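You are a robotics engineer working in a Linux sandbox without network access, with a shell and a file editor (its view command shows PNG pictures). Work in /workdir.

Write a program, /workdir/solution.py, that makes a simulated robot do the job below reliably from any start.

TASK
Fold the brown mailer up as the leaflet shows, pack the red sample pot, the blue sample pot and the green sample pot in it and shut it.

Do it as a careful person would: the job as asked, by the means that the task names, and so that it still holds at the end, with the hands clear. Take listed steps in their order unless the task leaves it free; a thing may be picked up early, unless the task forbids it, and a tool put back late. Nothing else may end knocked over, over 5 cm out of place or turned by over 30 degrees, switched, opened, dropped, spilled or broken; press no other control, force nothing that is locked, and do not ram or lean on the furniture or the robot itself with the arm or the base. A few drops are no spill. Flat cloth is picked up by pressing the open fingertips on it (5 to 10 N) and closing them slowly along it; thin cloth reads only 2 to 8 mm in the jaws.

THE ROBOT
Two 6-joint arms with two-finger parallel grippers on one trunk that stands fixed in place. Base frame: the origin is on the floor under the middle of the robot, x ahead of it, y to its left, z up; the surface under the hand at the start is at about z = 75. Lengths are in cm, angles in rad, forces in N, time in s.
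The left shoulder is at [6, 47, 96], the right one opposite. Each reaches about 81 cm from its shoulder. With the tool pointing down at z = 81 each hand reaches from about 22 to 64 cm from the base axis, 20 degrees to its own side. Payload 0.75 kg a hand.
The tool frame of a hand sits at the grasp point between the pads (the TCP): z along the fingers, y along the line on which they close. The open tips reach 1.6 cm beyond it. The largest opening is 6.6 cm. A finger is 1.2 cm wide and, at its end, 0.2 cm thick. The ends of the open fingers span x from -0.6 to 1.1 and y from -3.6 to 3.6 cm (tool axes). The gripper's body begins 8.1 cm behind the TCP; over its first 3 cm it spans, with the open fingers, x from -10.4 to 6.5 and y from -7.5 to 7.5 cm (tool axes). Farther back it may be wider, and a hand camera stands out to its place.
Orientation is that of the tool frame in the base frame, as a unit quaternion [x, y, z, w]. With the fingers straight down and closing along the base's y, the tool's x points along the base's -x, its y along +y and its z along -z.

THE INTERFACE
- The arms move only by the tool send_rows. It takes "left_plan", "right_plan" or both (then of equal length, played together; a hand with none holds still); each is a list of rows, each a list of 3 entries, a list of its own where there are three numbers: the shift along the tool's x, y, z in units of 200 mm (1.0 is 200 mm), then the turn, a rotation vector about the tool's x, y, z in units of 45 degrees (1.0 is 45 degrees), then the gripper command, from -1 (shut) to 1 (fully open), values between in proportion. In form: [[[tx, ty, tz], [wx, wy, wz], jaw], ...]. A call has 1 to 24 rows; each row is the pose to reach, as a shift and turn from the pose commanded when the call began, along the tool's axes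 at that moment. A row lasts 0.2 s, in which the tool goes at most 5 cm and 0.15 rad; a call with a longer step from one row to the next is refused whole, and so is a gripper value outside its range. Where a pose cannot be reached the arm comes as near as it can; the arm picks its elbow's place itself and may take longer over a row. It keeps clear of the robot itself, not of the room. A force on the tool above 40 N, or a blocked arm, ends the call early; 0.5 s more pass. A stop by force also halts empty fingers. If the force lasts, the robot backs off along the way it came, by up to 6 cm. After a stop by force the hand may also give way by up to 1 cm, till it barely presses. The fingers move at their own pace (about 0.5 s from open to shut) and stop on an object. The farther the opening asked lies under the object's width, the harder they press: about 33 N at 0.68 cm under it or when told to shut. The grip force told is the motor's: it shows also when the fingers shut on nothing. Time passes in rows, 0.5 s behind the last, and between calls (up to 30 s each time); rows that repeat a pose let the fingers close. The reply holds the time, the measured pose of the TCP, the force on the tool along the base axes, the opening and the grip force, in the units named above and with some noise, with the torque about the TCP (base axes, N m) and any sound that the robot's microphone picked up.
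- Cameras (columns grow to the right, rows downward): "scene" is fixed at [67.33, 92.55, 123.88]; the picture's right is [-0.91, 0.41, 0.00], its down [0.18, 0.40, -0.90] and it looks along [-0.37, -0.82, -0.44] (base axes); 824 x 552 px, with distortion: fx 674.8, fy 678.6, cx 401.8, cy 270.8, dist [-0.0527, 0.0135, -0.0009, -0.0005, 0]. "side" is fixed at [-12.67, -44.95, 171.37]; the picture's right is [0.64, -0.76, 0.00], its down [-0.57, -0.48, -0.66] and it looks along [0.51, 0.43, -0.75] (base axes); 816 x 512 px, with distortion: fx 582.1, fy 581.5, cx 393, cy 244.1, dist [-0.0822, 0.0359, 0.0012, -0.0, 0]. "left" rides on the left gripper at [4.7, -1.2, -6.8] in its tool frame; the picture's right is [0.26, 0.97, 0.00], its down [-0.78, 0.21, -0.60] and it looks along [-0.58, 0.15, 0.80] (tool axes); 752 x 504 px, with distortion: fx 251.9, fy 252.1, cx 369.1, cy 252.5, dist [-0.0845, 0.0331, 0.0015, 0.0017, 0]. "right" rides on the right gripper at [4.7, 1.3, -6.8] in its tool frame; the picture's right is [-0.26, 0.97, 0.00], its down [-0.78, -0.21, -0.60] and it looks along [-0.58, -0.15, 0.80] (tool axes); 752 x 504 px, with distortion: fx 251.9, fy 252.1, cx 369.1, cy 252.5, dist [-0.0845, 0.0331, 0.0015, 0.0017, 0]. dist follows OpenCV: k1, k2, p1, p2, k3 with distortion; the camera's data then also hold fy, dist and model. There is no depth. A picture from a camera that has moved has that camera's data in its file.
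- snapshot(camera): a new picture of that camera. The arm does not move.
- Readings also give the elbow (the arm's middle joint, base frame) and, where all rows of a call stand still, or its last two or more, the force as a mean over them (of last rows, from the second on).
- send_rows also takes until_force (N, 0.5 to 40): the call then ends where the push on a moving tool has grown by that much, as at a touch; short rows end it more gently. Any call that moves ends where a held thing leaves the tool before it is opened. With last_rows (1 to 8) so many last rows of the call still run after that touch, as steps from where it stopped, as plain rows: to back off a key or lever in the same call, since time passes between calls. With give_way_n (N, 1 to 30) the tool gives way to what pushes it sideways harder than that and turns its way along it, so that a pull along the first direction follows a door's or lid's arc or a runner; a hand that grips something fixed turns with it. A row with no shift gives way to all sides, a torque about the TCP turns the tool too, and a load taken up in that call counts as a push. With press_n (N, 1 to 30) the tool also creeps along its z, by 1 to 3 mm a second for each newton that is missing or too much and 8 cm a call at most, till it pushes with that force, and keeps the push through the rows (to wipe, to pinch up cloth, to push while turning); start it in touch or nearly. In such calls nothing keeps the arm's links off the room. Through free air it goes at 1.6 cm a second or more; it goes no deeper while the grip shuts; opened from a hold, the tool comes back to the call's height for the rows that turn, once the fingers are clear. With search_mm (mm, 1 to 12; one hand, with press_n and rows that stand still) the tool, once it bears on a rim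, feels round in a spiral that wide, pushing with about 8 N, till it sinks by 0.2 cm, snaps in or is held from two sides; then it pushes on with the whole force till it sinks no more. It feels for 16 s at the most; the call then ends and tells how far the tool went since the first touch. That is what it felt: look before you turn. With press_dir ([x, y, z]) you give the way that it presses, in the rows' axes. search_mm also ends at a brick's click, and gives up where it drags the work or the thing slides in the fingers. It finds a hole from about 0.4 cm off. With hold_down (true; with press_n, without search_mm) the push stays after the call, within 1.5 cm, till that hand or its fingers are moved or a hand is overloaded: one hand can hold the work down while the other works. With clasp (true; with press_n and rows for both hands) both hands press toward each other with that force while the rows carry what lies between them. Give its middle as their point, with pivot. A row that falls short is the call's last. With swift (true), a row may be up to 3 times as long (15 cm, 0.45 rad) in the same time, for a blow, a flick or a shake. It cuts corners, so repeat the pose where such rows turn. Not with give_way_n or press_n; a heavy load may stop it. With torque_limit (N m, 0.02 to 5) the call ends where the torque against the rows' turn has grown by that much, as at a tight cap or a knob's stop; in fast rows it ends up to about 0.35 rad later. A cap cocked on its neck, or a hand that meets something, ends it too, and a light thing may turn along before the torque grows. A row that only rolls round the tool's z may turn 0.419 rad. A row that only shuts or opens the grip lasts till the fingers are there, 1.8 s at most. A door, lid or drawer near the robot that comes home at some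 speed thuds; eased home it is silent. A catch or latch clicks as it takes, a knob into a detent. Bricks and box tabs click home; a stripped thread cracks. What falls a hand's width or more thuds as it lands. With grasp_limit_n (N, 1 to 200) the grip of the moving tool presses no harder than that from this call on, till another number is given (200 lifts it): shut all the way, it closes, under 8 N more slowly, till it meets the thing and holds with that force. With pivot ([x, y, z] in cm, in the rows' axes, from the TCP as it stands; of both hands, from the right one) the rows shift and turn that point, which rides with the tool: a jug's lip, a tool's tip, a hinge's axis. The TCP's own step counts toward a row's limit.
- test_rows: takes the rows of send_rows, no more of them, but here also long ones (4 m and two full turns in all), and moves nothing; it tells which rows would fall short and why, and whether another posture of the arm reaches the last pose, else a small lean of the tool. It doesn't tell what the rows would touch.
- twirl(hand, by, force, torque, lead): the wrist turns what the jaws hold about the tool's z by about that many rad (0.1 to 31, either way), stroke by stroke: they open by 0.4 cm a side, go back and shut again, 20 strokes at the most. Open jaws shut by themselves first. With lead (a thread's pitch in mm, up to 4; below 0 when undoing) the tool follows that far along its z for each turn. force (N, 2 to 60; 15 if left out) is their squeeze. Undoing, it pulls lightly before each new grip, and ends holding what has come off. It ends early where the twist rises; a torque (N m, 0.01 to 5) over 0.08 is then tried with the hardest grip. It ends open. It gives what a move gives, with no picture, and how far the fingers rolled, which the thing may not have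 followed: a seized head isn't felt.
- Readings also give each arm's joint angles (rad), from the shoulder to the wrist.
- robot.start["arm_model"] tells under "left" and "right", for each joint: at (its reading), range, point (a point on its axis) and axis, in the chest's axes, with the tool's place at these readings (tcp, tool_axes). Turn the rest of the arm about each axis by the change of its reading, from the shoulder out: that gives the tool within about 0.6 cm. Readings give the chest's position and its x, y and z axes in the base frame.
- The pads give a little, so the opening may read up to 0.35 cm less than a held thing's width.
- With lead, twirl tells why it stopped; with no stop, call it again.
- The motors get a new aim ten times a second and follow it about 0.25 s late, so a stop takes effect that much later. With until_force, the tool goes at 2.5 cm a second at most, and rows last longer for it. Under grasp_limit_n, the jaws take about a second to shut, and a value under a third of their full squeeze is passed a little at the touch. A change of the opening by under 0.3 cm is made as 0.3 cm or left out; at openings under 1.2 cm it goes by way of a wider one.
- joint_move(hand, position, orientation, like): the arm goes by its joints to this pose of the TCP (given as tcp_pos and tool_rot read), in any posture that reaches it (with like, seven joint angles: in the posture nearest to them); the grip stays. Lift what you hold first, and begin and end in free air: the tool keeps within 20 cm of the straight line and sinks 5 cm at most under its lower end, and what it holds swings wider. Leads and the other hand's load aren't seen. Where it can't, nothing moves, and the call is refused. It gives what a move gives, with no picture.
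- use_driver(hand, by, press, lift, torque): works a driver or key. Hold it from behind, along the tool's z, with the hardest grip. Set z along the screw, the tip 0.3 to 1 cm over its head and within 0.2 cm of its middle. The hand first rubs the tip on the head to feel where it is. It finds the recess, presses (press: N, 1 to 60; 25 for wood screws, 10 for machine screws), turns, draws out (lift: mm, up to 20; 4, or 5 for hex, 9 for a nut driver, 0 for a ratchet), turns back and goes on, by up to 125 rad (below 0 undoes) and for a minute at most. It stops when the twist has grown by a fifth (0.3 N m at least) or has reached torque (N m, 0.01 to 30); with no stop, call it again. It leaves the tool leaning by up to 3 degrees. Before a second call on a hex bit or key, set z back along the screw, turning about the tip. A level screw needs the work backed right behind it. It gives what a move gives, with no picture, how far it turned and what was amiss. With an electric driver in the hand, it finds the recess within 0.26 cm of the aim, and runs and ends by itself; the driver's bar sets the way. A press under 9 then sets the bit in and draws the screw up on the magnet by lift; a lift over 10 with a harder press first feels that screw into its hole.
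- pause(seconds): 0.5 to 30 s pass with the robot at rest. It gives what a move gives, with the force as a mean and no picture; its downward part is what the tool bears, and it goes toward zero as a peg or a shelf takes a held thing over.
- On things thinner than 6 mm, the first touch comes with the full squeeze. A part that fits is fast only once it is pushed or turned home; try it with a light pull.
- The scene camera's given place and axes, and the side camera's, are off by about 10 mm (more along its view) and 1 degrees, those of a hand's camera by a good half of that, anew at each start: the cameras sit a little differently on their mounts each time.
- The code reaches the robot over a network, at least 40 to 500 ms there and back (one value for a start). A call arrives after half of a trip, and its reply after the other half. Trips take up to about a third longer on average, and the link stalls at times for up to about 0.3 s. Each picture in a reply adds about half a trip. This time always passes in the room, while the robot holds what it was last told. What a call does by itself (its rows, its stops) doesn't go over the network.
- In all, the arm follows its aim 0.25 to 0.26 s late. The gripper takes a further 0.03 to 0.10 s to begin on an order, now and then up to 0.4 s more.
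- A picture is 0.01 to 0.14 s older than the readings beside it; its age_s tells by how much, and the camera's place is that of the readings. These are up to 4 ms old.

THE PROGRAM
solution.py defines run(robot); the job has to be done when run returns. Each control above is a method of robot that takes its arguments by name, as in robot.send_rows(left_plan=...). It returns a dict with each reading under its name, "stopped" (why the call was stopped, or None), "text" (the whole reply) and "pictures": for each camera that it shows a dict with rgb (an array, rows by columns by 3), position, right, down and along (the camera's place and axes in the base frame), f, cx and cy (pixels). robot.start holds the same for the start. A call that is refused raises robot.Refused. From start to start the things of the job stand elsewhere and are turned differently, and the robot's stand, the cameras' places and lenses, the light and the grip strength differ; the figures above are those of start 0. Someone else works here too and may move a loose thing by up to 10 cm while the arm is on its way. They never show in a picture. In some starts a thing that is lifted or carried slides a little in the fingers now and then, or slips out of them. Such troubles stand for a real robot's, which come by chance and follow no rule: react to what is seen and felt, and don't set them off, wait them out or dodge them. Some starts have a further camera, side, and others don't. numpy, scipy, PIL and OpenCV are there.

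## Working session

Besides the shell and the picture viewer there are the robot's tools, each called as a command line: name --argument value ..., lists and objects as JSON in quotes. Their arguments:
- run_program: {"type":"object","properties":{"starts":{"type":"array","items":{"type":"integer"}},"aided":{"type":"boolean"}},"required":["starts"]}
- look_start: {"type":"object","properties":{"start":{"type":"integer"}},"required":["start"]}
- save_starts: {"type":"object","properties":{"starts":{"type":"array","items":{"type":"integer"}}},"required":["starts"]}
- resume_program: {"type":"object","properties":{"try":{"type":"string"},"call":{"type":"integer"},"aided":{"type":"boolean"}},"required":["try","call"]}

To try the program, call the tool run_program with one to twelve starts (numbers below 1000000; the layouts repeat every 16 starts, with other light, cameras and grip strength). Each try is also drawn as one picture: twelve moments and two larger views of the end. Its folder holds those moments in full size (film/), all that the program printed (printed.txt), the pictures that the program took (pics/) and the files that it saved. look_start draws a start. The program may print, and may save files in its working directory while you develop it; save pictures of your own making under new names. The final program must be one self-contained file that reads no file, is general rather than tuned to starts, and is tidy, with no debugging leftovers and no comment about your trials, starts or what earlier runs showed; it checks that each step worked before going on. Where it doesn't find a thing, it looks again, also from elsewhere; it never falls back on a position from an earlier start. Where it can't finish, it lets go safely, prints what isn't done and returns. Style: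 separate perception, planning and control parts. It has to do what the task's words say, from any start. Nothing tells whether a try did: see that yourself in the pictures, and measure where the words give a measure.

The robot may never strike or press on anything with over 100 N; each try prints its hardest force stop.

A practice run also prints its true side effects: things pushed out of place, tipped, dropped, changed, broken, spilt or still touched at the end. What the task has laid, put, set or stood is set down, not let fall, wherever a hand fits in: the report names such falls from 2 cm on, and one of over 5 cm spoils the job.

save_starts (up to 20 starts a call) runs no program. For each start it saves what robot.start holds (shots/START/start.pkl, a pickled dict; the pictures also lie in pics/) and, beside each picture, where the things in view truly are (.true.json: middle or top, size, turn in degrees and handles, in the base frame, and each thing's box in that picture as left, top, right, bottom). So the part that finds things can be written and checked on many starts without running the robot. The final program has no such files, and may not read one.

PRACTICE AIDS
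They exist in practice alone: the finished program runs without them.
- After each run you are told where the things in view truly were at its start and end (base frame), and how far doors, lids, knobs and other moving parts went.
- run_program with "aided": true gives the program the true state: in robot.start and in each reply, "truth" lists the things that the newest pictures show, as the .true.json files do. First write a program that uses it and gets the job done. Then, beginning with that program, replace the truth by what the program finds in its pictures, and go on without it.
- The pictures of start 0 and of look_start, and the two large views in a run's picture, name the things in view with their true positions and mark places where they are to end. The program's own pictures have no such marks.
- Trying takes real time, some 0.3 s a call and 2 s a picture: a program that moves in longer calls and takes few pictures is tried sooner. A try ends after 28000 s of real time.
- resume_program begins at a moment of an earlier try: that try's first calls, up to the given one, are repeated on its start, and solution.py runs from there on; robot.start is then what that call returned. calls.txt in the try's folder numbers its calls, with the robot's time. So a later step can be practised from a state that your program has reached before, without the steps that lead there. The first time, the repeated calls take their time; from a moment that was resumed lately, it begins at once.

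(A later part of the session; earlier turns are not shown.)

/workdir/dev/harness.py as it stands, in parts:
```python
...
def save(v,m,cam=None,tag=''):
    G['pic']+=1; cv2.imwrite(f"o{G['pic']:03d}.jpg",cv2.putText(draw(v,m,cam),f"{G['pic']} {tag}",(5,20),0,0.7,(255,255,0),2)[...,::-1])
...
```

```bash
cd /workdir; cat src/d_plan.py
```

```text
# ======================================================================================
# Planning
# ======================================================================================

# One station of a hand's path: its tip frame, its opening and the force it should give there.
Way = namedtuple("Way", "pose width push", defaults=(OPEN, np.zeros(3)))
# One hand keeps the mailer in one of the holds while the other follows the paths; the unheld ones need no hold.
Work = namedtuple("Work", "holder holds worker paths unheld", defaults=((),))
POT_GRIP, POT_OPENING, POT_LOOSE = 1.8, 5.6, 4.6


def placed(place, ways):
    """Ways given in the mailer's frame, in the base frame."""
    return [Way(place @ way.pose, way.width, place[:3, :3] @ way.push) for way in ways]


def eased(ways):
    return [Way(way.pose, way.width) for way in ways]


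def between(a, b, share):
    return Way(blend(a.pose, b.pose, share), a.width + share * (b.width - a.width), a.push + share * (b.push - a.push))


def subdivide(first, ways, step, turn):
    """The path from first through the ways, in steps no longer than these (cm, rad)."""
    steps = []
    for a, b in zip([first, *ways], ways):
        distance, angle = apart(a.pose, b.pose)
        count = int(max(1, np.ceil(distance / step), np.ceil(angle / turn)))
        steps += [between(a, b, (i + 1) / count) for i in range(count)]
    return steps


def shortest_route(nodes, weights, passable):
    """The cheapest chain of passable links from the first node to the second, or None."""
    nodes = np.array(nodes)
    costs = np.linalg.norm((nodes[:, None] - nodes[None]) * weights, axis=2)
    costs += 0.1 * costs[0, 1] + 1e-6
    checked = set()
    for _ in range(600):
        lengths, before = dijkstra(costs, indices=0, return_predecessors=True)
        if np.isinf(lengths[1]):
            break
        chain = [1]
        while chain[0]:
            chain.insert(0, before[chain[0]])
        for link in zip(chain, chain[1:]):
            if link not in checked and not passable(*nodes[list(link)]):
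                costs[link] = costs[link[::-1]] = np.inf
                break
            checked.add(link)
        else:
            return list(nodes[chain[1:]])
    return None


def level_route(start, goal, gap):
    """Spots (x, y, heading) that lead from start to goal with room to spare, as gap tells it."""
    ends, weights = np.array([start, goal]), np.array([1, 1, 0.35])
    rooms = np.array([gap(end) for end in ends])

    def clear(spot):
        away = np.linalg.norm((ends - spot) * weights, axis=1)
        return gap(spot) > min(2.0, *(rooms + 0.2 * away - 0.4))

    def passable(a, b):
        return all(map(clear, np.linspace(a, b, int(np.linalg.norm((b - a) * weights)) + 2)))

    if passable(*ends):
        return list(ends)
    chance = np.random.default_rng(0)
    for spread in (4, 8):
        nodes = start + (goal - start) * chance.uniform(size=(150, 1)) + chance.normal(size=(150, 3)) * [spread, spread, 12]
        route = shortest_route([*ends, *filter(clear, nodes)], weights, passable)
        if route:
            return [start, *route]
    raise Trouble("no free way over the table")


def halfway(start, goal):
    """A posture near the middle between two in which the wrist is not stretched out."""
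    return max((start + (goal - start) * share for share in (0.5, 0.4, 0.6, 0.3, 0.7)),
               key=lambda q: min(abs(q[4]), BENT_WRIST))


def straight_legs(arm, start, goal):
    """A move of the joints, cut into legs on which the tool swings little from its straight line."""
    path = np.array([apply(arm.forward(q), -TIP[:3, 3]) for q in np.linspace(start, goal, 9)])
    swing = np.linalg.norm(path - np.linspace(path[0], path[-1], 9), axis=1).max()
    if swing < 12 and path[:, 2].min() > min(path[0, 2], path[-1, 2]) - 3 and np.abs(goal - start).max() < 2.2:
        return [goal]
    middle = halfway(start, goal)
    return straight_legs(arm, start, middle) + straight_legs(arm, middle, goal)


def platform_gap(balls, slack=0.5):
    """How far the spheres are from the robot's platform; the robot itself keeps the big parts farther off."""
    x, _, z, r = balls.T
    gaps = np.hypot(np.maximum(x - PLATFORM_FRONT, 0), np.maximum(z - PLATFORM_TOP, 0)) - r
    return (gaps - np.where(r > 2.4, max(slack, 2.2), slack)).min()


class Room:
    """What is known to stand on the table, and how the arms keep clear of it."""
    FAR, NEAR, ENOUGH = 67.0, 67.0, 1.5
    cooler = None

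    def __init__(self, hands):
        self.hands = hands
        self.mailer, self.board, self.pots = None, None, {}

    def cooler_gaps(self, points):
        """How far the points are from the water cooler, a box with a bowed front."""
        if self.cooler is None:
            return np.full(len(points), np.inf)
        x, y, z = apply(inverse(self.cooler), points).T
        return np.max([np.hypot(np.minimum(x - 18.5, 0), y) - 21.5, np.abs(y) - 12.5, z - 27], 0)

    def cramped(self):
        """Whether the robot stands so askew at the table that the cooler reaches into the left hand's room."""
        return self.cooler is not None and self.cooler[0, 3] < 60

    def depth_in_table(self, points):
        """How far the points lie behind the table's front edge, which runs square to a cooler that stands near by."""
        return apply(inverse(self.cooler), points)[..., 0].min() + TAPS_BEHIND_EDGE if self.cramped() else np.inf

    def fixed_gap(self, balls, fingers=True):
        """How far the spheres are from the table, the robot's platform, the pots and the things beyond them."""
        x, y, z, r = balls.T
        solid = np.ones(len(r), bool) if fingers else r > 1
        gaps = [(z - r - TABLE)[solid], platform_gap(balls), self.cooler_gaps(balls[:, :3]) - r]
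        for pot in self.pots.values():
            beside = np.maximum(np.hypot(x - pot[0], y - pot[1]) - POT_RADIUS, 0)
            gaps.append(np.hypot(beside, np.maximum(z - pot[2], 0)) - r)
        edge = -25 if self.board is None else self.board[:, 1].mean() - 22
        gaps.append(np.linalg.norm(np.maximum([39 - x, y - edge, z - TABLE - 28], 0), axis=0) - r)
        return min(gap.min() for gap in gaps)

    @staticmethod
    def ball_gap(balls, others):
        return (cdist(balls[:, :3], others[:, :3]) - balls[:, 3:] - others[:, 3]).min()

    def free_gap(self, hand, width, alone=False):
        """A function that tells how far the arm is from everything in a posture; alone, the other arm doesn't count."""
        others, card = hand.other().balls(), cKDTree(self.mailer.points())

        def gap(q):
            balls = hand.arm.balls(q, width)
            return min(self.fixed_gap(balls), np.inf if alone else self.ball_gap(balls, others) - 0.5,
                       (card.query(balls[:, :3])[0] - balls[:, 3]).min() - 0.4)
        return gap

    def route(self, hand, goal, width):
        """Postures that lead the arm to the goal through free air, with as much room to spare as can be had."""
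        arm, gap = hand.arm, self.free_gap(hand, width)
        ends = [(arm.forward(q)[:3, 3], gap(q)) for q in (hand.q, goal)]
        farthest = np.max([(self.FAR, self.NEAR), arm.extent(hand.q) + 1, arm.extent(goal) + 1], 0)

        def clear(q, care):
            tip = arm.forward(q)[:3, 3]
            needed = min(4 * care, *(room - 0.3 + 0.2 * care * np.linalg.norm(tip - end) for end, room in ends))
            return gap(q) > needed and np.all(arm.extent(q) < farthest + 5 * (1 - care))

        def passable(a, b, care):
            count = int(np.abs(b - a) @ [55, 50, 45, 14, 22, 12] / 3) + 2
            return all(clear(a + (b - a) * share, care) for share in (np.arange(1, count) * 0.618) % 1)

        if passable(hand.q, goal, 1.0):
            return [goal]
        nodes, chance = [], np.random.default_rng(0)
        for q in (hand.q, goal):
            T = arm.forward(q)
            for rise, back in ((6, 0), (12, 0), (22, 0), (0, 7), (6, 7), (14, 10)):
                nodes += arm.postures(shifted(T, rise * UP - back * T[:3, 2]))
            for lift, bend in ((0.2, 0.1), (0.5, 0.45), (0.8, 0.7), (1.1, 0.9), (0.8, 0.3), (1.3, 0.7)):
                nodes += [np.r_[q[:3] + [0, -lift, bend], wrist[3:]] for wrist in (hand.q, goal)]
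        for spread, care in ((0.5, 1.0), (1.0, 0.85), (1.0, 0.65), (1.5, 0.4)):
            shares = chance.uniform(size=(60, 1))
            nodes += list(hand.q + (goal - hand.q) * shares + [0, -0.25, -0.15, 0, 0, 0]
                          + spread * chance.normal(size=(60, 6)) * [0.3, 0.35, 0.35, 0.5, 0.5, 0.5])
            free = [q for q in nodes if hand.within_limits(q) > 0.05 and abs(q[4]) > BENT_WRIST and clear(q, care)]
            route = shortest_route([hand.q, goal, *free], np.array([2, 2, 2, 1, 1, 0.7]), partial(passable, care=care))
            if route:
                return route
        raise Trouble(f"no free way for the {hand.name} arm")

    def margin(self, hand, ways, q, others, slack=0.0):
        """The least margin (cm) to obstacles and joint limits on a path begun in posture q."""
        least, last, ahead = np.inf, ways[0], [ways[0], *subdivide(ways[0], ways[1:], 5.0, 0.3)]
        while ahead:
            following = hand.posture(ahead[0].pose, q)
            if following is None:
                return -np.inf
            if np.abs(following - q).max() > 0.6:
                if np.max(np.divide(apart(last.pose, ahead[0].pose), (1.5, 0.09))) < 1:
                    return -np.inf
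                ahead.insert(0, between(last, ahead[0], 0.5))
                continue
            q, last = following, ahead.pop(0)
            balls = hand.arm.balls(q, last.width)
            least = min(least, 15 * hand.within_limits(q), 7 * abs(q[4]) - 0.5, 5 * (q[2] - BENT_ELBOW),
                        self.fixed_gap(balls, fingers=False), platform_gap(balls, slack),
                        self.FAR - np.max(balls[:, 0] + balls[:, 3]),
                        self.depth_in_table(last.pose[:3, 3]) + 0.3 if last.pose[2, 3] < TABLE + 1 else np.inf,
                        np.inf if others is None else self.ball_gap(balls, others))
        return least

    def best_posture(self, hand, ways, others=None, slack=0.0):
        """The posture in which to begin a path, and the path's margin."""
        options = [(q, self.margin(hand, ways, q, others, slack)) for q in hand.arm.postures(ways[0].pose)]

        def merit(option):
            q, margin = option
            return min(margin, self.ENOUGH) - 0.02 * np.abs(q - hand.q).sum() - 0.3 * max(abs(q[3]), abs(q[5]), 2.1)
        return max(options, key=merit, default=(None, -np.inf))

    def footprint_gap(self, angles):
        """A function that tells how far the mailer, so folded, is from the other things at any place."""
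        local = Mailer(np.eye(4), angles).points()[::2]
        things = [at_height(polygon_grid(self.board, 0.8), TABLE + BOARD)]
        things += [pot + [*np.multiply(cos_sin(a), POT_RADIUS), -z] for pot in self.pots.values()
                   if not self.in_mailer(pot) for a in range(0, 360, 30) for z in (0, 1.5)]
        tree = cKDTree(np.vstack(things))

        def gap(place):
            x, y, z = (points := apply(place, local)).T
            high = z > TABLE + 2
            return min(tree.query(points, distance_upper_bound=6)[0].min() - 0.4, self.FAR + 4 - x.max(),
                       np.min(x[high] - PLATFORM_FRONT, initial=np.inf), x.min() - 12, self.cooler_gaps(points).min(),
                       self.depth_in_table(apply(place, PANELS["base"].rim)))
        return gap

    def work_margin(self, place, work, hold, needed):
        """The least margin of a piece of work with the mailer at about this place; ends early below needed."""
        taking = [*placed(set_down(place), hold), Way(place @ hold[-1].pose, hold[-1].width)]
        q, least = self.best_posture(work.holder, taking, slack=self.ENOUGH)
        if least < needed:
            return least
        holding = work.holder.arm.balls(work.holder.posture(place @ hold[-1].pose, q), hold[-1].width)
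        for path, others in [*((path, holding) for path in work.paths), *((path, None) for path in work.unheld)]:
            least = min(least, self.best_posture(work.worker, placed(place, path), others, self.ENOUGH)[1])
            if least < needed:
                break
        return least

    def resting_place(self, near):
        """The nearest place at which the mailer can stand flat on the table, clear of the other things."""
        gap = self.footprint_gap(self.mailer.angles | lying_flat(self.mailer.angles))
        shifts = sorted(((dx, dy, 0) for dx in range(-6, 7) for dy in range(-4, 13)), key=np.linalg.norm)
        return next((place for shift in shifts if gap(place := on_table(*spot_of(near) + shift)) > 0.8), set_down(near))

    def choose_place(self, liked, shape, work, tilt=np.eye(4), staying=0.3):
        """The place and the hold that leave the work enough margin, near the liked (x, y, heading).

        The mailer stays where it is unless another place is better by staying."""
        gap, here = self.footprint_gap(shape), spot_of(self.mailer.place)

        def cost(spot):
            return 0.04 * np.linalg.norm((spot - liked) * [1, 1, 0.3]) - staying * (spot is here)

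        def best_of(spots, best):
            for spot in sorted(spots, key=cost):
                needed, place = max(best[0] + cost(spot), 0.0), on_table(*spot) @ tilt
                if needed >= self.ENOUGH:
                    break
                free = min(self.ENOUGH, gap(place))
                for hold in work.holds if free > max(needed, 0.5) else []:
                    margin = min(free, self.work_margin(place, work, hold, needed))
                    if margin > needed:
                        best, needed = (margin - cost(spot), spot, hold), margin
            return best
        coarse = product(range(-8, 9, 2), np.arange(-9, 17, 1.5), range(-28, 29, 7))
        best = best_of([here, *np.add(liked, list(coarse))], (-np.inf, None, None))
        if best[1] is None:
            raise Trouble("no room to work on the mailer")
        if best[1] is not here:
            best = best_of(best[1] + np.multiply(list(product((-1, 0, 1), repeat=3)), (1, 0.75, 3.5)), best)
        return on_table(*best[1]) @ tilt, best[2]

    def slide_route(self, goal):
        """Places through which the mailer slides to the goal without meeting the other things.

        It goes tipped as it is at that end of the way at which it is tipped more."""
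        gap, tipped = self.footprint_gap(self.mailer.angles), min(self.mailer.place, goal, key=lambda T: T[2, 2])
        tilt = inverse(set_down(tipped)) @ tipped
        spots = level_route(spot_of(self.mailer.place), spot_of(goal), lambda spot: gap(on_table(*spot) @ tilt))
        return [on_table(*spot) @ tilt for spot in spots]

    def drag_leg(self, goal):
        """The first places of a slide, as far as the blank may go unwatched: it strays by a share of its way."""
< truncated lines 292-420 >
... most about the joints' offsets."""
    def information(q):
        _, points, axes = hand.arm.chain(q)
        J = np.c_[np.cross(axes, target - points), axes].T
        J = np.c_[J, np.eye(6)[:, [0, 1, 5]]] / sigmas_of(0.1, 0.4)[:, None]
        return J.T @ J
    known, chosen = np.diag(np.r_[np.full(6, 400.0), 1e-2, 1e-2, 1.0]), [hand.q]
    for _ in range(count):
        options = [q for q in options if np.abs(q - chosen[-1]).max() > 0.4] or options
        chosen.append(max(options, key=lambda q: np.linalg.slogdet(known + information(q))[1]
                          - 0.05 * np.abs(q - chosen[-1]).sum()))
        known = known + information(chosen[-1])
    return chosen[1:]


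# ---- paths, in the mailer's frame

TIPPED = 13
# Fingertips turn the blank best on a side strip, whose narrow panels rub the table close to them.
TURNING_SPOTS = [(u, v, lean) for u, lean in ((0, 0), (-1.8, 0), (1.8, 0), (1.8, -14)) for v in (-15.9, 15.9)]
SLIDING_SPOTS = [(9, 0, 0), (18, 0, 0), (0, 0, 0)]


def card_gap(ways, angles):
    """How far the gripper, but for its fingertips, keeps from the mailer's raised panels."""
    card = Mailer(np.eye(4), angles).points()
    tree = cKDTree(np.vstack([card[card[:, 2] > 1], -100 * UP]))
    balls = np.vstack([gripper_balls(way.pose, way.width) for way in ways])
    return (tree.query(balls[:, :3])[0] - balls[:, 3])[balls[:, 3] > 0.6].min() - CARD / 2


def drag_presses(arm, place, spots):
    """Two fingertips on these spots (u, v, lean), across the arm, so that its softest joint lets both bear alike."""
    shoulder = apply(inverse(place), arm.shoulder)
    return [pose(leaning(np.degrees(np.arctan2(v - shoulder[1], u - shoulder[0])), lean), [u, v, CARD]) for u, v, lean in spots]


def dragging(path):
    """The steps of fingertips that slide the blank along a path of tip poses (base frame).

    The blank only turns while it slides, so a turn is made with strokes to and fro, and the wrist winds up first."""
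    winding = np.clip(0.7 * difference(path[-1], path[0])[5], -0.05, 0.05)
    path, poses = [path[0], *(nudged(T, np.r_[np.zeros(5), winding]) for T in path[1:])], []
    for a, b in zip(path, path[1:]):
        distance, angle = apart(a, b)
        strokes = int(np.ceil(max(0, 35 * angle - distance - 1) / 5))
        count = int(max(distance / 0.7, 10 * strokes, angle / 0.04)) + 1
        for share in np.arange(1, count + 1) / count:
            T = blend(a, b, share)
            poses.append(shifted(T, T[:3, 0] * 1.25 * (1 - np.cos(2 * np.pi * strokes * share))))
    return [Way(T) for T in poses]


def strip_hold(v, lean):
    """The right hand pins the flat right strip down."""
    return [Way(pose(leaning(90, lean), [0, -v, z])) for z in (5, CARD)]


def edge_lift(edge, inward, length, angle):
    """The outer finger's pad against a flat flap's edge, once friction has lifted the flap by this angle."""
    R = leaning(np.degrees(np.arctan2(inward[1], inward[0])), 10, -90)
    c, s = cos_sin(angle)
    outward, onward = UP * s - inward * c, UP * c + inward * s
    pad = edge + inward * length + outward * (length - np.interp(angle, [60, 90], [0, 0.5]))
    push = onward * np.interp(angle, [0, 35], [0, 1.5]) - outward * np.interp(angle, [10, 60], [2.5, 1.0])
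    return Way(pose(R, pad + R[:, 1] * np.sign(R[2, 1]) * OPEN / 2), OPEN, push)


def ear_lift(end, angle):
    return edge_lift(np.array([8.3 * end, HALF_WIDTH + EAR, 0]), np.array([0, -1.0, 0]), EAR, angle)


def ear_grasp(end, wall, ear, out=0.0, width=0.0):
    """The fingers round the left ear of a wall, with the wall and the ear at these angles."""
    (c, s), (ce, se), (cs, ss) = cos_sin(wall), cos_sin(ear), cos_sin(30)
    up_wall, off_wall = np.array([end * c, 0, s]), np.array([-end * s, 0, c])
    along_ear = ce * np.array([0, 1.0, 0]) + se * off_wall
    z, x = -cs * along_ear - ss * up_wall, ss * along_ear - cs * up_wall
    tip = np.array([HALF_DEPTH * end, HALF_WIDTH, CARD / 2]) + 2.3 * up_wall + (1.9 + out) * along_ear
    return Way(pose(np.c_[x, np.cross(z, x), z], tip), width)


def wall_swing(end, beyond):
    """Swings a wall by its ear from beyond this angle far over the base, so that it springs back to upright."""
    stations = ((15, 54), (30, 50), (45, 43), (60, 32), (75, 18), (90, 0), (105, -15), (120, -25), (135, -32),
                (150, -36), (165, -38), (175, -39))
    return [ear_grasp(end, wall, ear) for wall, ear in stations if wall > beyond + 5]


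def wall_return(end):
    """Brings the wall back upright and leaves its ear a little raised."""
    return [*wall_swing(end, 80)[-2::-1], ear_grasp(end, 90, 30), ear_grasp(end, 90, 15),
            ear_grasp(end, 90, 15, out=7, width=4)]


def rolled_over(ways):
    """A path along an ear with the hand rolled half round, so that its motor keeps off the robot's platform."""
    return [way._replace(pose=way.pose @ pose(rot_y(np.radians(5)) @ rot_z(np.pi), 0)) for way in ways]


def tipping(side, angles):
    """The motion that raises one side of the mailer, and the creases that the table bends on the other.

    Ears that still stick out keep the outer wall under them flat."""
    if angles[part_name(-side, "outer")] > 45:
        return turn_about(np.array([0, -side * STRIP_HINGE, 0]), [side, 0, 0], TIPPED), {}
    return turn_about(np.array([0, -side * (STRIP_HINGE + WALL), 0]), [side, 0, 0], TIPPED), strip_shape(-side, 0, TIPPED)


def approach(way, distance):
    """A way and the one before it, from which the fingers come straight on."""
    return [way._replace(pose=shifted(way.pose, -distance * way.pose[:3, 2]), push=np.zeros(3)), way]


def wall_hold(side, v, lean, roll):
    """The hand on this side takes the front wall between its fingers."""
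    return approach(Way(pose(leaning(-90 * side, lean, roll), [-HALF_DEPTH, v, 3.5]), 3.5), 5.5)


def balanced_holds(side):
    """Holds near the line about which the tipped mailer balances."""
    return [wall_hold(side, 0.8, 40, 180), wall_hold(side, 0.8, 35, 0)]


def aside_holds(side):
    """Holds that leave the other side of the mailer free."""
    return [wall_hold(side, v * side, lean, 180) for v, lean in ((3, 35), (3, 42), (4, 24), (5.3, 10))]


def flap_fold(hinge, outward, inward, R, crease, radii, last):
    """One fingertip pushes a flap over to the last angle, while the other keeps behind the panel that it hangs on."""
    ways = []
    for angle in range(-40, last + 1, 15):
        (c, s), radius = cos_sin(angle), np.interp(angle, [95, 140], radii)
        offset = radius * s + np.interp(angle, [70, 110], [-0.35, 0.2])
        width = max(1.4, offset + np.interp(angle, [100, 135], [1.2, 0.4]))
        push = 0.6 * crease_moment(max(angle, 0), crease) / radius * (inward * max(c, 0) - outward * s)
        ways.append(Way(pose(R, hinge + outward * radius * c + inward * (offset - width / 2)), width, push))
    return [*approach(ways[0], 5), *ways[1:]]


def ear_fold(end, side, wall, lean=64):
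    """Folds an ear in, and at the end brings its wall upright from this angle."""
    foot = np.array([HALF_DEPTH * end, HALF_WIDTH * side, 0])
    ways = flap_fold(foot + 2.7 * UP, np.array([0, side, 0]), np.array([-end, 0, 0]), leaning(-90 * side, lean),
                     crease=5.6, radii=(3.5, 3.0), last=140)
    return [placed(turn_about(foot, [0, end, 0], np.interp(i, [9, 13], [90 - wall, 0])), [way])[0] for i, way in enumerate(ways)]


def on_inner_wall(side, outer, inner, u, radius):
    """A point on the face of the inner wall that lay on the table, and the way in which it is pushed."""
    frame = Mailer(np.eye(4), strip_shape(side, outer, inner)).frames[part_name(side, "inner")]
    return apply(frame, [u, side * (STRIP_HINGE + WALL + STRIP_TOP + radius), -CARD / 2]), frame[:3, 2]


def strip_raise(side, lean=70):
    """Shut fingers go under a side strip and bend it up over the base."""
    ways = []
    for outer, inner in ((-6, -6), (8, 10), (20, 27), (35, 48), (50, 70), (65, 92), (78, 112), (90, 132), (92, 155)):
        point, onward = on_inner_wall(side, outer, inner, -1.5, 4.2)
        tip = point - onward * np.interp(inner, [0, 60], [1.8, 0.3])
        ways.append(Way(pose(leaning(-90 * side, lean), tip), 0.0, onward * crease_moment(max(outer, 0), 12) / 10.5))
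    return [ways[0]._replace(pose=shifted(ways[0].pose, [0, 4.5 * side, 0.5])), *ways]


def roll_push(side, radius, outer, inner):
    """One fingertip pushes the inner wall over, this far from its crease, while the other keeps outside the outer wall."""
    point, onward = on_inner_wall(side, outer, inner, 0.6, np.interp(inner, [100, 230], [radius - 0.4, radius]))
    point = point - onward * np.interp(inner, [80, 120, 180], [0.8, 0.2, 0])
    beyond = STRIP_HINGE + WALL * cos_sin(outer)[0] + np.interp(inner, [195, 215, 250], [1.0, 0.6, 0.2])
    width = np.clip(beyond - point[1] * side, 1.4 if inner < 200 else 0, OPEN)
    inward = np.interp(outer, [50, 90], [0, 1.5]) * np.interp(inner, [205, 230], [1, 0])
    down = np.interp(inner, [110, 190, 230, 255], [0, 3, 2.5, 0]) * 3.9 / radius
    return Way(pose(leaning(0, 20, 180), point + [0, side * width / 2, 0]), width, np.array([0, -side * inward, -down]))


def strip_roll(side, outer=53, inner=84, tilt=27):
    """Rolls a side strip, raised to these angles, over the ears; the last two ways shut the fingers on it.

    One that is half rolled already is first pushed upright by the outer finger, with the hand tilted."""
    push = partial(roll_push, side, 4.8 if inner - outer < 70 else 4.1)
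    if inner - outer < 70:
        upright = max(inner + 105 - outer, 135)
        ways = [push(*station) for station in np.linspace((outer, inner), (90, upright), 6)]
        away = -on_inner_wall(side, outer, inner, 0, 0)[1]
        shifts = (2 * away + 4 * UP, 1.5 * away)
    else:
        upright, R, ways = min(inner + 88 - outer, 215), rot_exp([-side * np.radians(tilt), 0, 0]) @ leaning(0, 20, 180), []
        for angle in np.linspace(outer - 2, 90, 5):
            c, s = cos_sin(angle)
            pad = np.array([0.6, side * (STRIP_HINGE + 5.4 * c + 0.2), 5.4 * s])
            ways.append(Way(pose(R, pad - R[:, 1] * np.sign(R[1, 1]) * side * OPEN / 2), OPEN, np.array([0, -side * 2.5 * s, 0])))
        ways += [between(ways[-1], push(90, upright), share) for share in (0.35, 0.7, 1)]
        shifts = (np.array([0, side, 0]) - 4 * R[:, 2], np.array([0, side, 0]))
    ways += [push(90, angle) for angle in range(150, 271, 15) if angle > upright + 4]
    return [Way(shifted(ways[0].pose, shift), ways[0].width) for shift in shifts] + ways


def strip_grasp(side):
    """The fingers come down on both sides of a wall that is rolled in but not yet locked."""
    way = Way(pose(leaning(0, 20, 180), [0.6, side * (STRIP_HINGE - 0.9), 1.8]), 4.0)
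    return [Way(shifted(way.pose, height * UP), way.width) for height in (8.5, 5.5, 0)]


def pot_release(colour):
    """The tip's pose where a pot is set down; the pots stand staggered, so that the fingers have room."""
    u, v, azimuth, lean = {"red": (2.4, -3.2, -15, 24), "blue": (2.4, 3.2, 15, 24), "green": (-1.3, 0, 0, 11)}[colour]
    return pose(leaning(azimuth, lean, 180), [u, v, CARD + POT_HEIGHT - POT_GRIP])


def setting_down(release):
    return [Way(shifted(release, rise * UP), POT_LOOSE) for rise in (8, 0)]


LID_FOOT = np.array([HALF_DEPTH, 0, WALL + CARD / 2])


def lid_hold(side, lean=75, depth=1.5):
    """The hand on this side takes the upright lid between its fingers, this far past the flat wing."""
    tip = LID_FOOT + [0, side * (WING_HINGE - depth), 6.7 - 0.45 * depth]
    return approach(Way(pose(leaning(-90 * side, lean), tip), 4.0), 7 + depth)


def wall_righting(back, lean):
    """The open right hand forks the flat wing and swings the back wall from this angle to just past upright."""
    fork = approach(Way(pose(leaning(75, lean), LID_FOOT + [0, -10, 8.5]), 3.0), 5.5)
    stations = [placed(turn_about(np.array([HALF_DEPTH, 0, 0]), [0, 1, 0], 90 - angle), fork)
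                for angle in (*np.linspace(back, 101, 4), 92)]
    return [stations[0][0], *(way for _, way in stations), stations[-1][0]]


def wing_fold(side, lean):
    """Folds a wing in and ends far over it, where the fingers keep the mailer from turning."""
    return flap_fold(LID_FOOT + [0, side * WING_HINGE, 6.3], np.array([0, side, 0]), np.array([-1, 0, 0]),
                     leaning(-90 * side, lean), crease=10.3, radii=(3.7, 3.9), last=155)


def tuck_roll(lean=84):
    """The left hand takes the tuck flap from the side, turns it about its crease and half way back, and leaves."""
    crease = LID_FOOT + LID * UP
    grasp = Way(pose(leaning(-90, lean, 180), crease + [0, 5.8, 2.9]), 4.0)
    turns = [Way(turn_about(crease, [0, -1, 0], angle) @ grasp.pose, 0.0) for angle in (*range(0, 136, 15), 115, 95, 75)]
    return [*approach(grasp, 5), *turns, approach(turns[-1]._replace(width=3.5), 4)[0]]


def corner_pinch(angles, spare=0.0):
    """The fingers over the corner between the lid and the tuck flap; on an upright lid they come from the left."""
    frames, crease = Mailer(np.eye(4), angles).frames, PANELS["tuck"].hinge
    on_lid, on_tuck = (apply(frames[name], crease + [way, 0, -CARD / 2]) for name, way in (("lid", -3.2), ("tuck", 3.2)))
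    middle = (on_lid + on_tuck) / 2
    R = fingers_along(middle - apply(frames["lid"], crease), on_lid - on_tuck)
    R = R @ rot_y(np.radians(np.interp(angles["lid"], [0, 65], [-42, 0])))
    along, across = frames["lid"][:3, 0], frames["lid"][:3, 2]
    push = across * crease_moment(max(angles["lid"], 0), 16.5) / 10 - along * np.interp(angles["lid"], [30, 65], [4, 0])
    return Way(pose(R, middle), min(np.linalg.norm(on_lid - on_tuck) + spare, OPEN), push)


def lid_push(lid, lean, width, force):
    """One fingertip on the lid, the other out in front of it."""
    frame = Mailer(np.eye(4), {"back": 90, "lid": lid}).frames["lid"]
    R, (c, s) = leaning(0, lean, 90), cos_sin(lean)
    pad = apply(frame, PANELS["tuck"].hinge + [-3.2, 0, -CARD / 2])
    return Way(pose(R, pad - np.array([c, 0, s]) * width / 2), width, frame[:3, 2] * force)


def shutting(angles):
    """Pinches the tuck flap in, leads it behind the front wall, lets it go and presses the lid home.

    A lid that is nearly shut already is only pressed."""
    pressing = [lid_push(80, 15, 6.4, 4), *[lid_push(92, 15, 6.4, 8)] * 3]
    if angles["lid"] > 72:
        return [*approach(lid_push(68, 15, 6.4, 0), 4), *pressing]
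    over = corner_pinch(angles, spare=1.2)._replace(push=np.zeros(3))
    ways = [*approach(over, 5), *(corner_pinch(angles | {"tuck": tuck}) for tuck in np.linspace(angles["tuck"], 122, 4))]
    ways += [corner_pinch({"back": np.interp(lid, [0, 30], [angles["back"], 90]), "lid": lid, "tuck": min(122 + lid / 4, 130)})
             for lid in range(12, 73, 10) if lid > angles["lid"] - 1]
    return [*ways, lid_push(73, 28, 4.2, 3), lid_push(74, 18, 6.2, 3), *pressing]
```

View /workdir/tmp/m128.png

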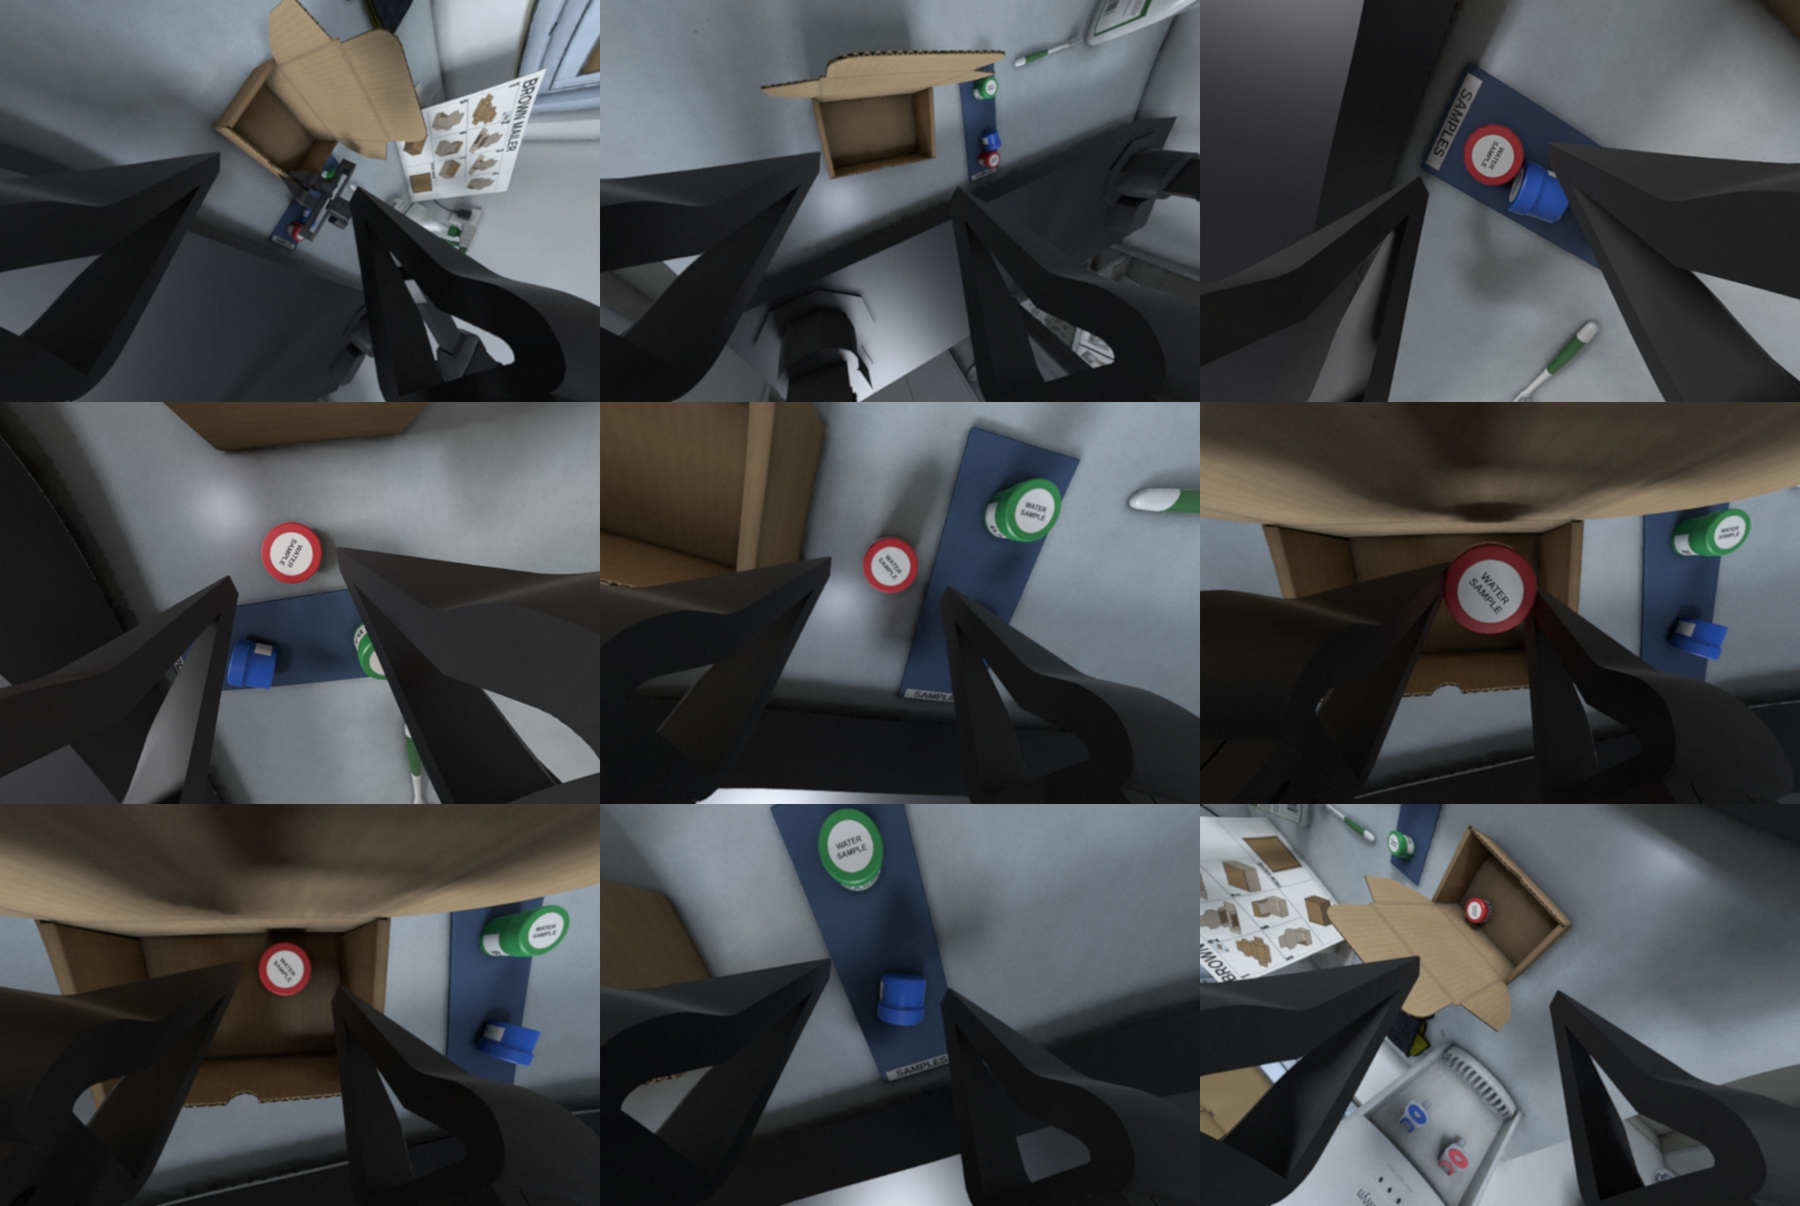

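```bash
cd /workdir; ls runs/078_start128/pics/*.png | xargs -n1 basename | tr '\n' ' '; ls runs/078_start128 runs/078_start128/film; python3 - <<'E'
from PIL import Image, ImageDraw
import glob
fs=sorted(glob.glob('/workdir/runs/078_start128/pics/*.png'))
fs=[f for f in fs if 60<=int(f.split('/')[-1][:3])<=600][-16:]
W,H=500,335
im=Image.new('RGB',(W*4,H*4))
for i,f in enumerate(fs):
    a=Image.open(f).resize((W,H)); ImageDraw.Draw(a).text((5,5),f.split('/')[-1],fill=(255,255,0))
    im.paste(a,((i%4)*W,(i//4)*H))
im.save('/workdir/tmp/m128.png')
E
```

```text
000_left.png 000_right.png 000_scene.png 000_side.png 001_scene.png 002_left.png 004_right.png 009_right.png 014_right.png 019_right.png 023_right.png 028_right.png 035_left.png 040_left.png 048_left.png 053_left.png 057_left.png 062_left.png 065_right.png 069_right.png 088_left.png 104_left.png 120_left.png 129_left.png 148_left.png 183_left.png 204_left.png 213_left.png 231_left.png 261_left.png 276_right.png 304_right.png 312_right.png 339_right.png 366_right.png 381_right.png 399_right.png 435_right.png 461_left.png 492_left.png 520_left.png 533_left.png 558_left.png 596_left.png 623_left.png 629_right.png 648_right.png 658_left.png 670_left.png 678_left.png 682_left.png 688_left.png 691_right.png 694_right.png 700_right.png 704_right.png 709_right.png 714_left.png 717_right.png 721_right.png 727_right.png 731_right.png 736_right.png 741_left.png 744_right.png 747_right.png 753_right.png 757_right.png 762_right.png runs/078_start128:
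calls.txt
film
film.png
pics
printed.txt
solution.py

runs/078_start128/film:
00_0s.png
01_32s.png
02_80s.png
03_121s.png
04_190s.png
05_287s.png
06_470s.png
07_648s.png
08_811s.png
09_954s.png
10_1180s.png
11_1308s.png
```

View /workdir/tmp/m128.png

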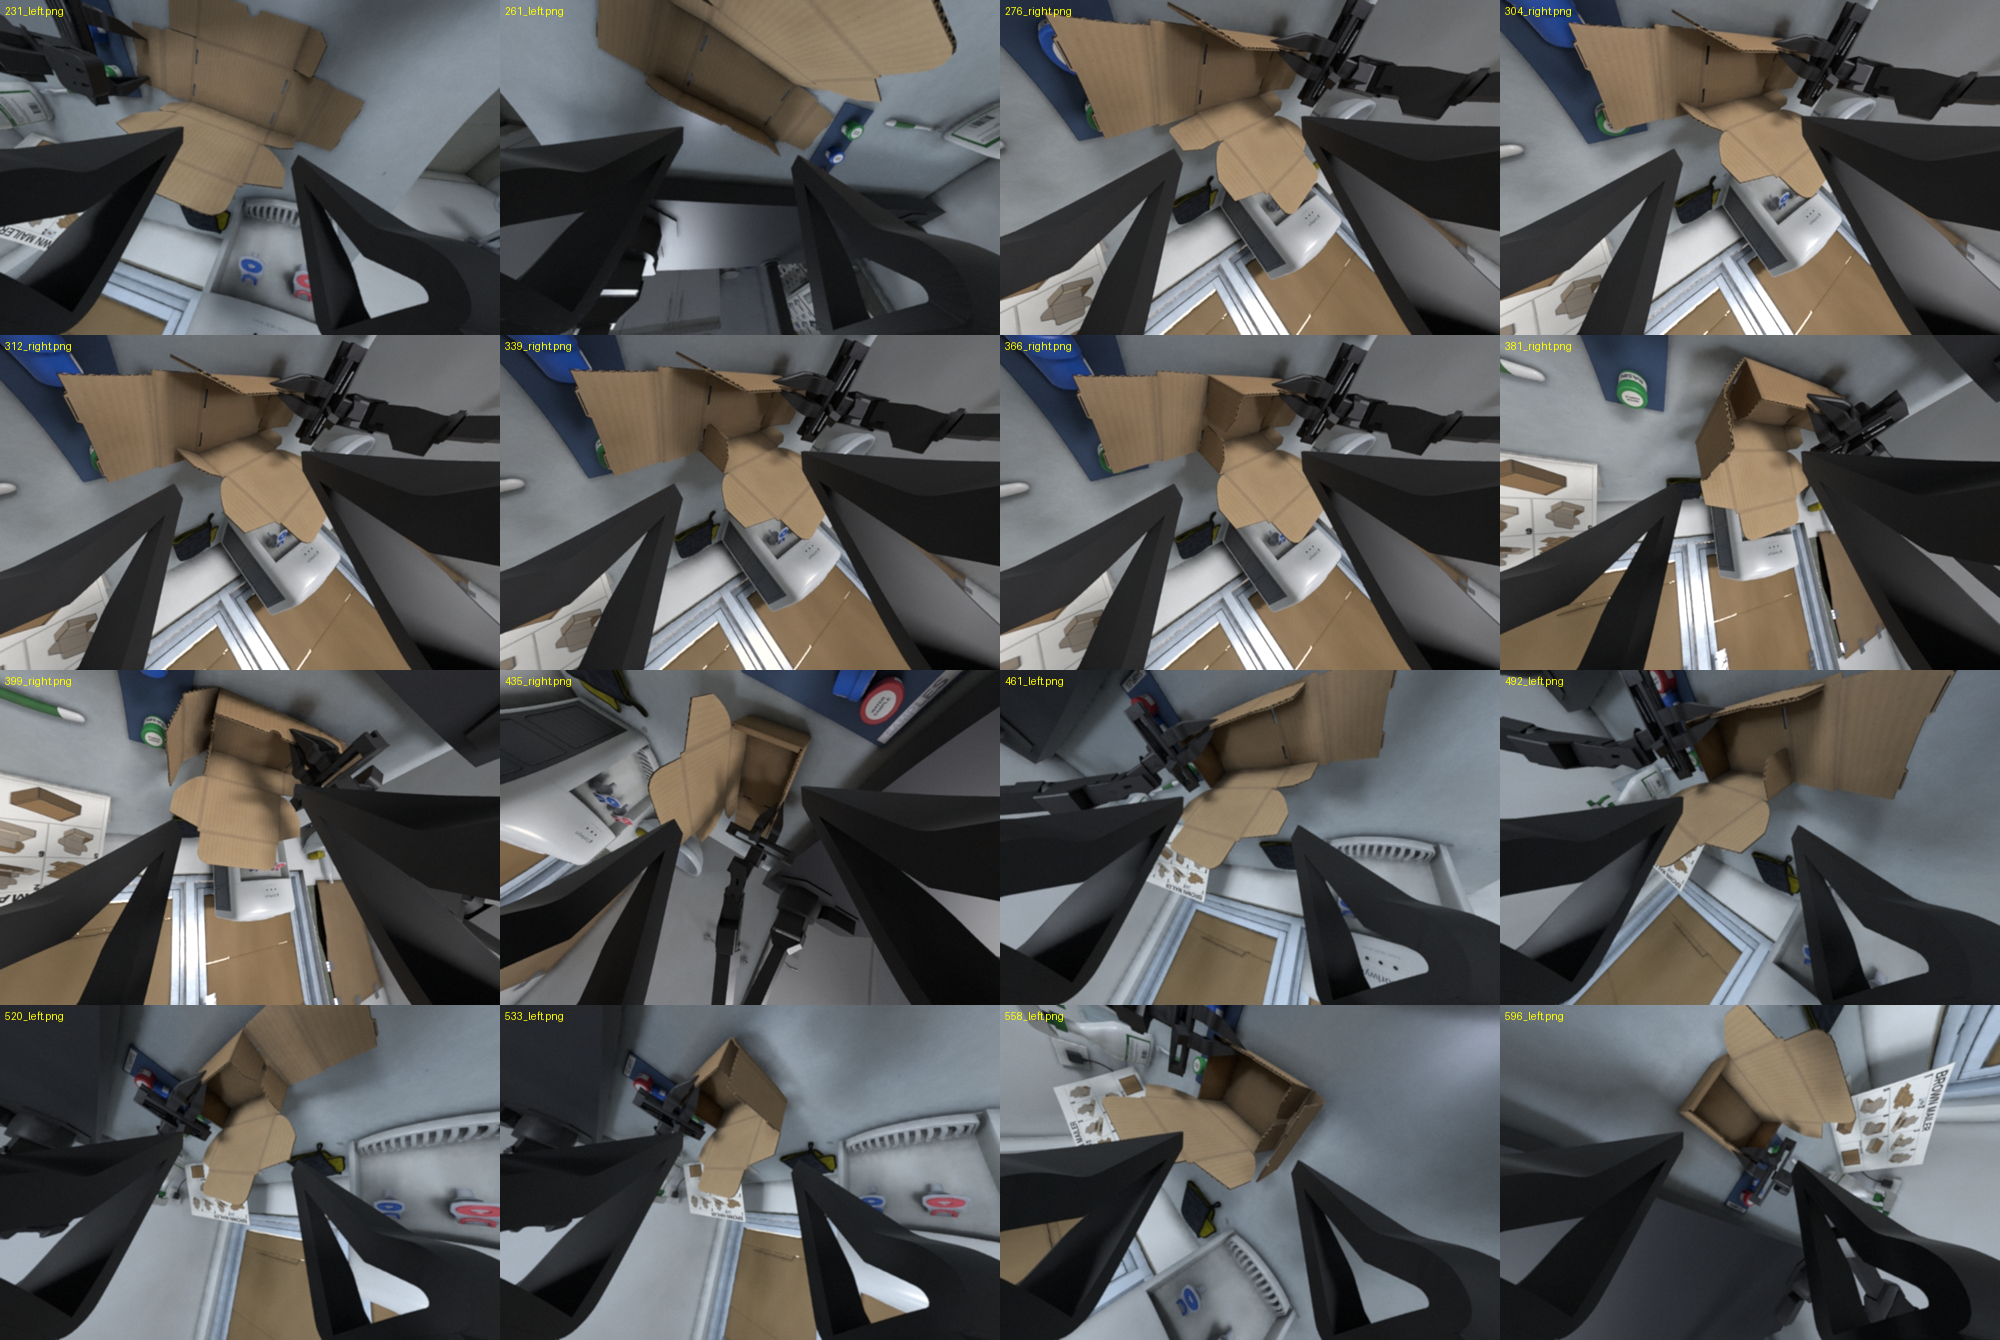

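```bash
cd /workdir; sed -n 298,408p src/f_job.py
```

```text
        self.link.wait(25)
        hand.follow(ways[len(swing):-2], step=1.0)
        self.link.wait(3)
        hand.follow(ways[-2:-1])
        hand.change(width=4, rest=3)
        hand.follow(ways[-1:])

    def wall_work(self, end):
        """Where the blank is liked to lie for raising a wall, and the work to be done there.

        The pinning hand keeps clear of the lid's wing; a cooler close by calls for a nearer place and other grips."""
        swing = [ear_grasp(end, 0, 50, out=4.5, width=3), ear_grasp(end, 0, 50), *wall_swing(end, 0), *wall_return(end)]
        liked, holds, lean = (37, 18, 0) if end > 0 else (43, 19, -10), [strip_hold(19.5, 24), strip_hold(20.5, 32)], 75
        if self.room.cramped():
            liked, swing, lean = (31, 19, -5) if end > 0 else (40, 11, -30), rolled_over(swing), 45
            holds += [strip_hold(16.5, 26)] if end < 0 else []
        return liked, Work(self.right, holds, self.left, [swing, [ear_lift(end, angle) for angle in (0, 45, 95)]],
                           [lid_hold(1, lean)] if self.mailer.angles["back"] > 60 else [])

    def raise_wall(self, end):
        """Folds the front or back wall up by its left ear, while the right hand pins the blank down."""
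        wall, ear = END_NAMES[end], ear_name(end, 1)
        if self.mailer.angles[wall] < 70:
            self.pin(self.slide(*self.wall_work(end)))
            self.look(self.left)
            for _ in range(3):
                if self.mailer.angles[ear] + self.mailer.angles[wall] < 35:
                    self.lift_ear(end)
            if self.mailer.angles[ear] + self.mailer.angles[wall] < 35:
                raise Trouble(f"the {ear} does not come up")
            self.swing_wall(end)
            self.right.let_up()
            self.park(self.right)
            self.look(self.left)
        if self.mailer.angles[wall] < 70:
            raise Trouble(f"the {wall} wall does not stay up")

    # ---- holding and carrying the mailer by its front wall

    def take_hold(self, hand, hold, goal):
        """Takes the front wall between the fingers, in a posture that serves at the goal too."""
        self.reach(hand, [*placed(self.mailer.place, hold), Way(goal @ hold[-1].pose, 0.0)])
        if not 0.1 < hand.grip() < 0.7:
            raise Trouble("the fingers missed the front wall")
        self.holder = hand

    def carrying(self, goal):
        """The holder's path with the mailer to a place, just clear of the table."""
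        grip = inverse(self.mailer.place) @ self.holder.way.pose
        grip[:3, :3] = fingers_along(grip[:3, 2] * [0, 1, 1], grip[:3, 1] * [1, 0, 0])
        return [Way(shifted(place, 0.7 * UP) @ grip, 0.0) for place in (self.mailer.place, *self.room.slide_route(goal), goal)]

    def carry(self, goal):
        hand = self.holder
        hand.follow(self.carrying(goal), step=1.2, turn=0.06)
        hand.settle(0.2)
        hand.shift(-0.8 * UP, step=0.3)
        if goal[2, 3] > TABLE + 0.5:
            hand.settle(0.35)
        self.room.mailer, self.held_at = self.mailer.placed(goal), goal
        if hand.width() < 0.1:
            self.holder = None
            raise Trouble("the mailer slipped out of the fingers")

    def put_down(self, spot):
        """Sets the held mailer down at a spot or, where its hand cannot get there, close to where it is."""
        hand = self.holder
        reachable = self.room.margin(hand, self.carrying(spot), hand.q, None) > -0.2
        self.carry(spot if reachable else self.room.resting_place(self.mailer.place))
        self.let_go(hand)
        self.room.mailer = self.mailer.folded(lying_flat(self.mailer.angles))

    def move_to(self, spot):
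        """Brings the standing mailer to a spot on the table, with a hand and a hold that have room at both places."""
        def margin(option):
            hand, hold = option
            path = [*placed(self.mailer.place, hold), Way(spot @ hold[-1].pose, 0.0)]
            return min(self.room.best_posture(hand, path)[1], card_gap(hold, self.mailer.angles), 0.6)
        hand, hold = max(((self.hand_on(side), hold) for side in SIDE_NAMES
                          for hold in balanced_holds(side) + aside_holds(side)), key=margin)
        self.park(hand.other())
        self.take_hold(hand, hold, spot)
        self.put_down(spot)

    def hold_at(self, side, hold, goal, bent):
        """Has the other hand hold the mailer at a place for work on this side."""
        hand, worker = self.hand_on(-side), self.hand_on(side)
        if self.holder:
            self.put_down(self.room.resting_place(goal))
        if self.room.best_posture(hand, placed(self.mailer.place, hold))[1] < 0.3:
            self.move_to(self.room.resting_place(goal))
        self.park(worker)
        self.take_hold(hand, hold, goal)
        self.carry(goal)
        self.room.mailer = self.mailer.folded(bent)
        self.check_hold(side)

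    def check_hold(self, side):
        """Looks at the held mailer from this side, and puts it right where it has slid in the fingers.

        That its back hangs a little lower than its front does no harm."""
        def astray():
            return np.abs(difference(self.mailer.place, self.held_at) / [1.2, 1.2, 1.0, 0.06, 0.15, 0.07]).max()
        self.look_from(side)
        if astray() > 1:
            self.carry(self.held_at)
            self.look_from(side)
        if astray() > 2:
            raise Trouble("the mailer does not follow the hand that holds it")

    # ---- the side walls
```

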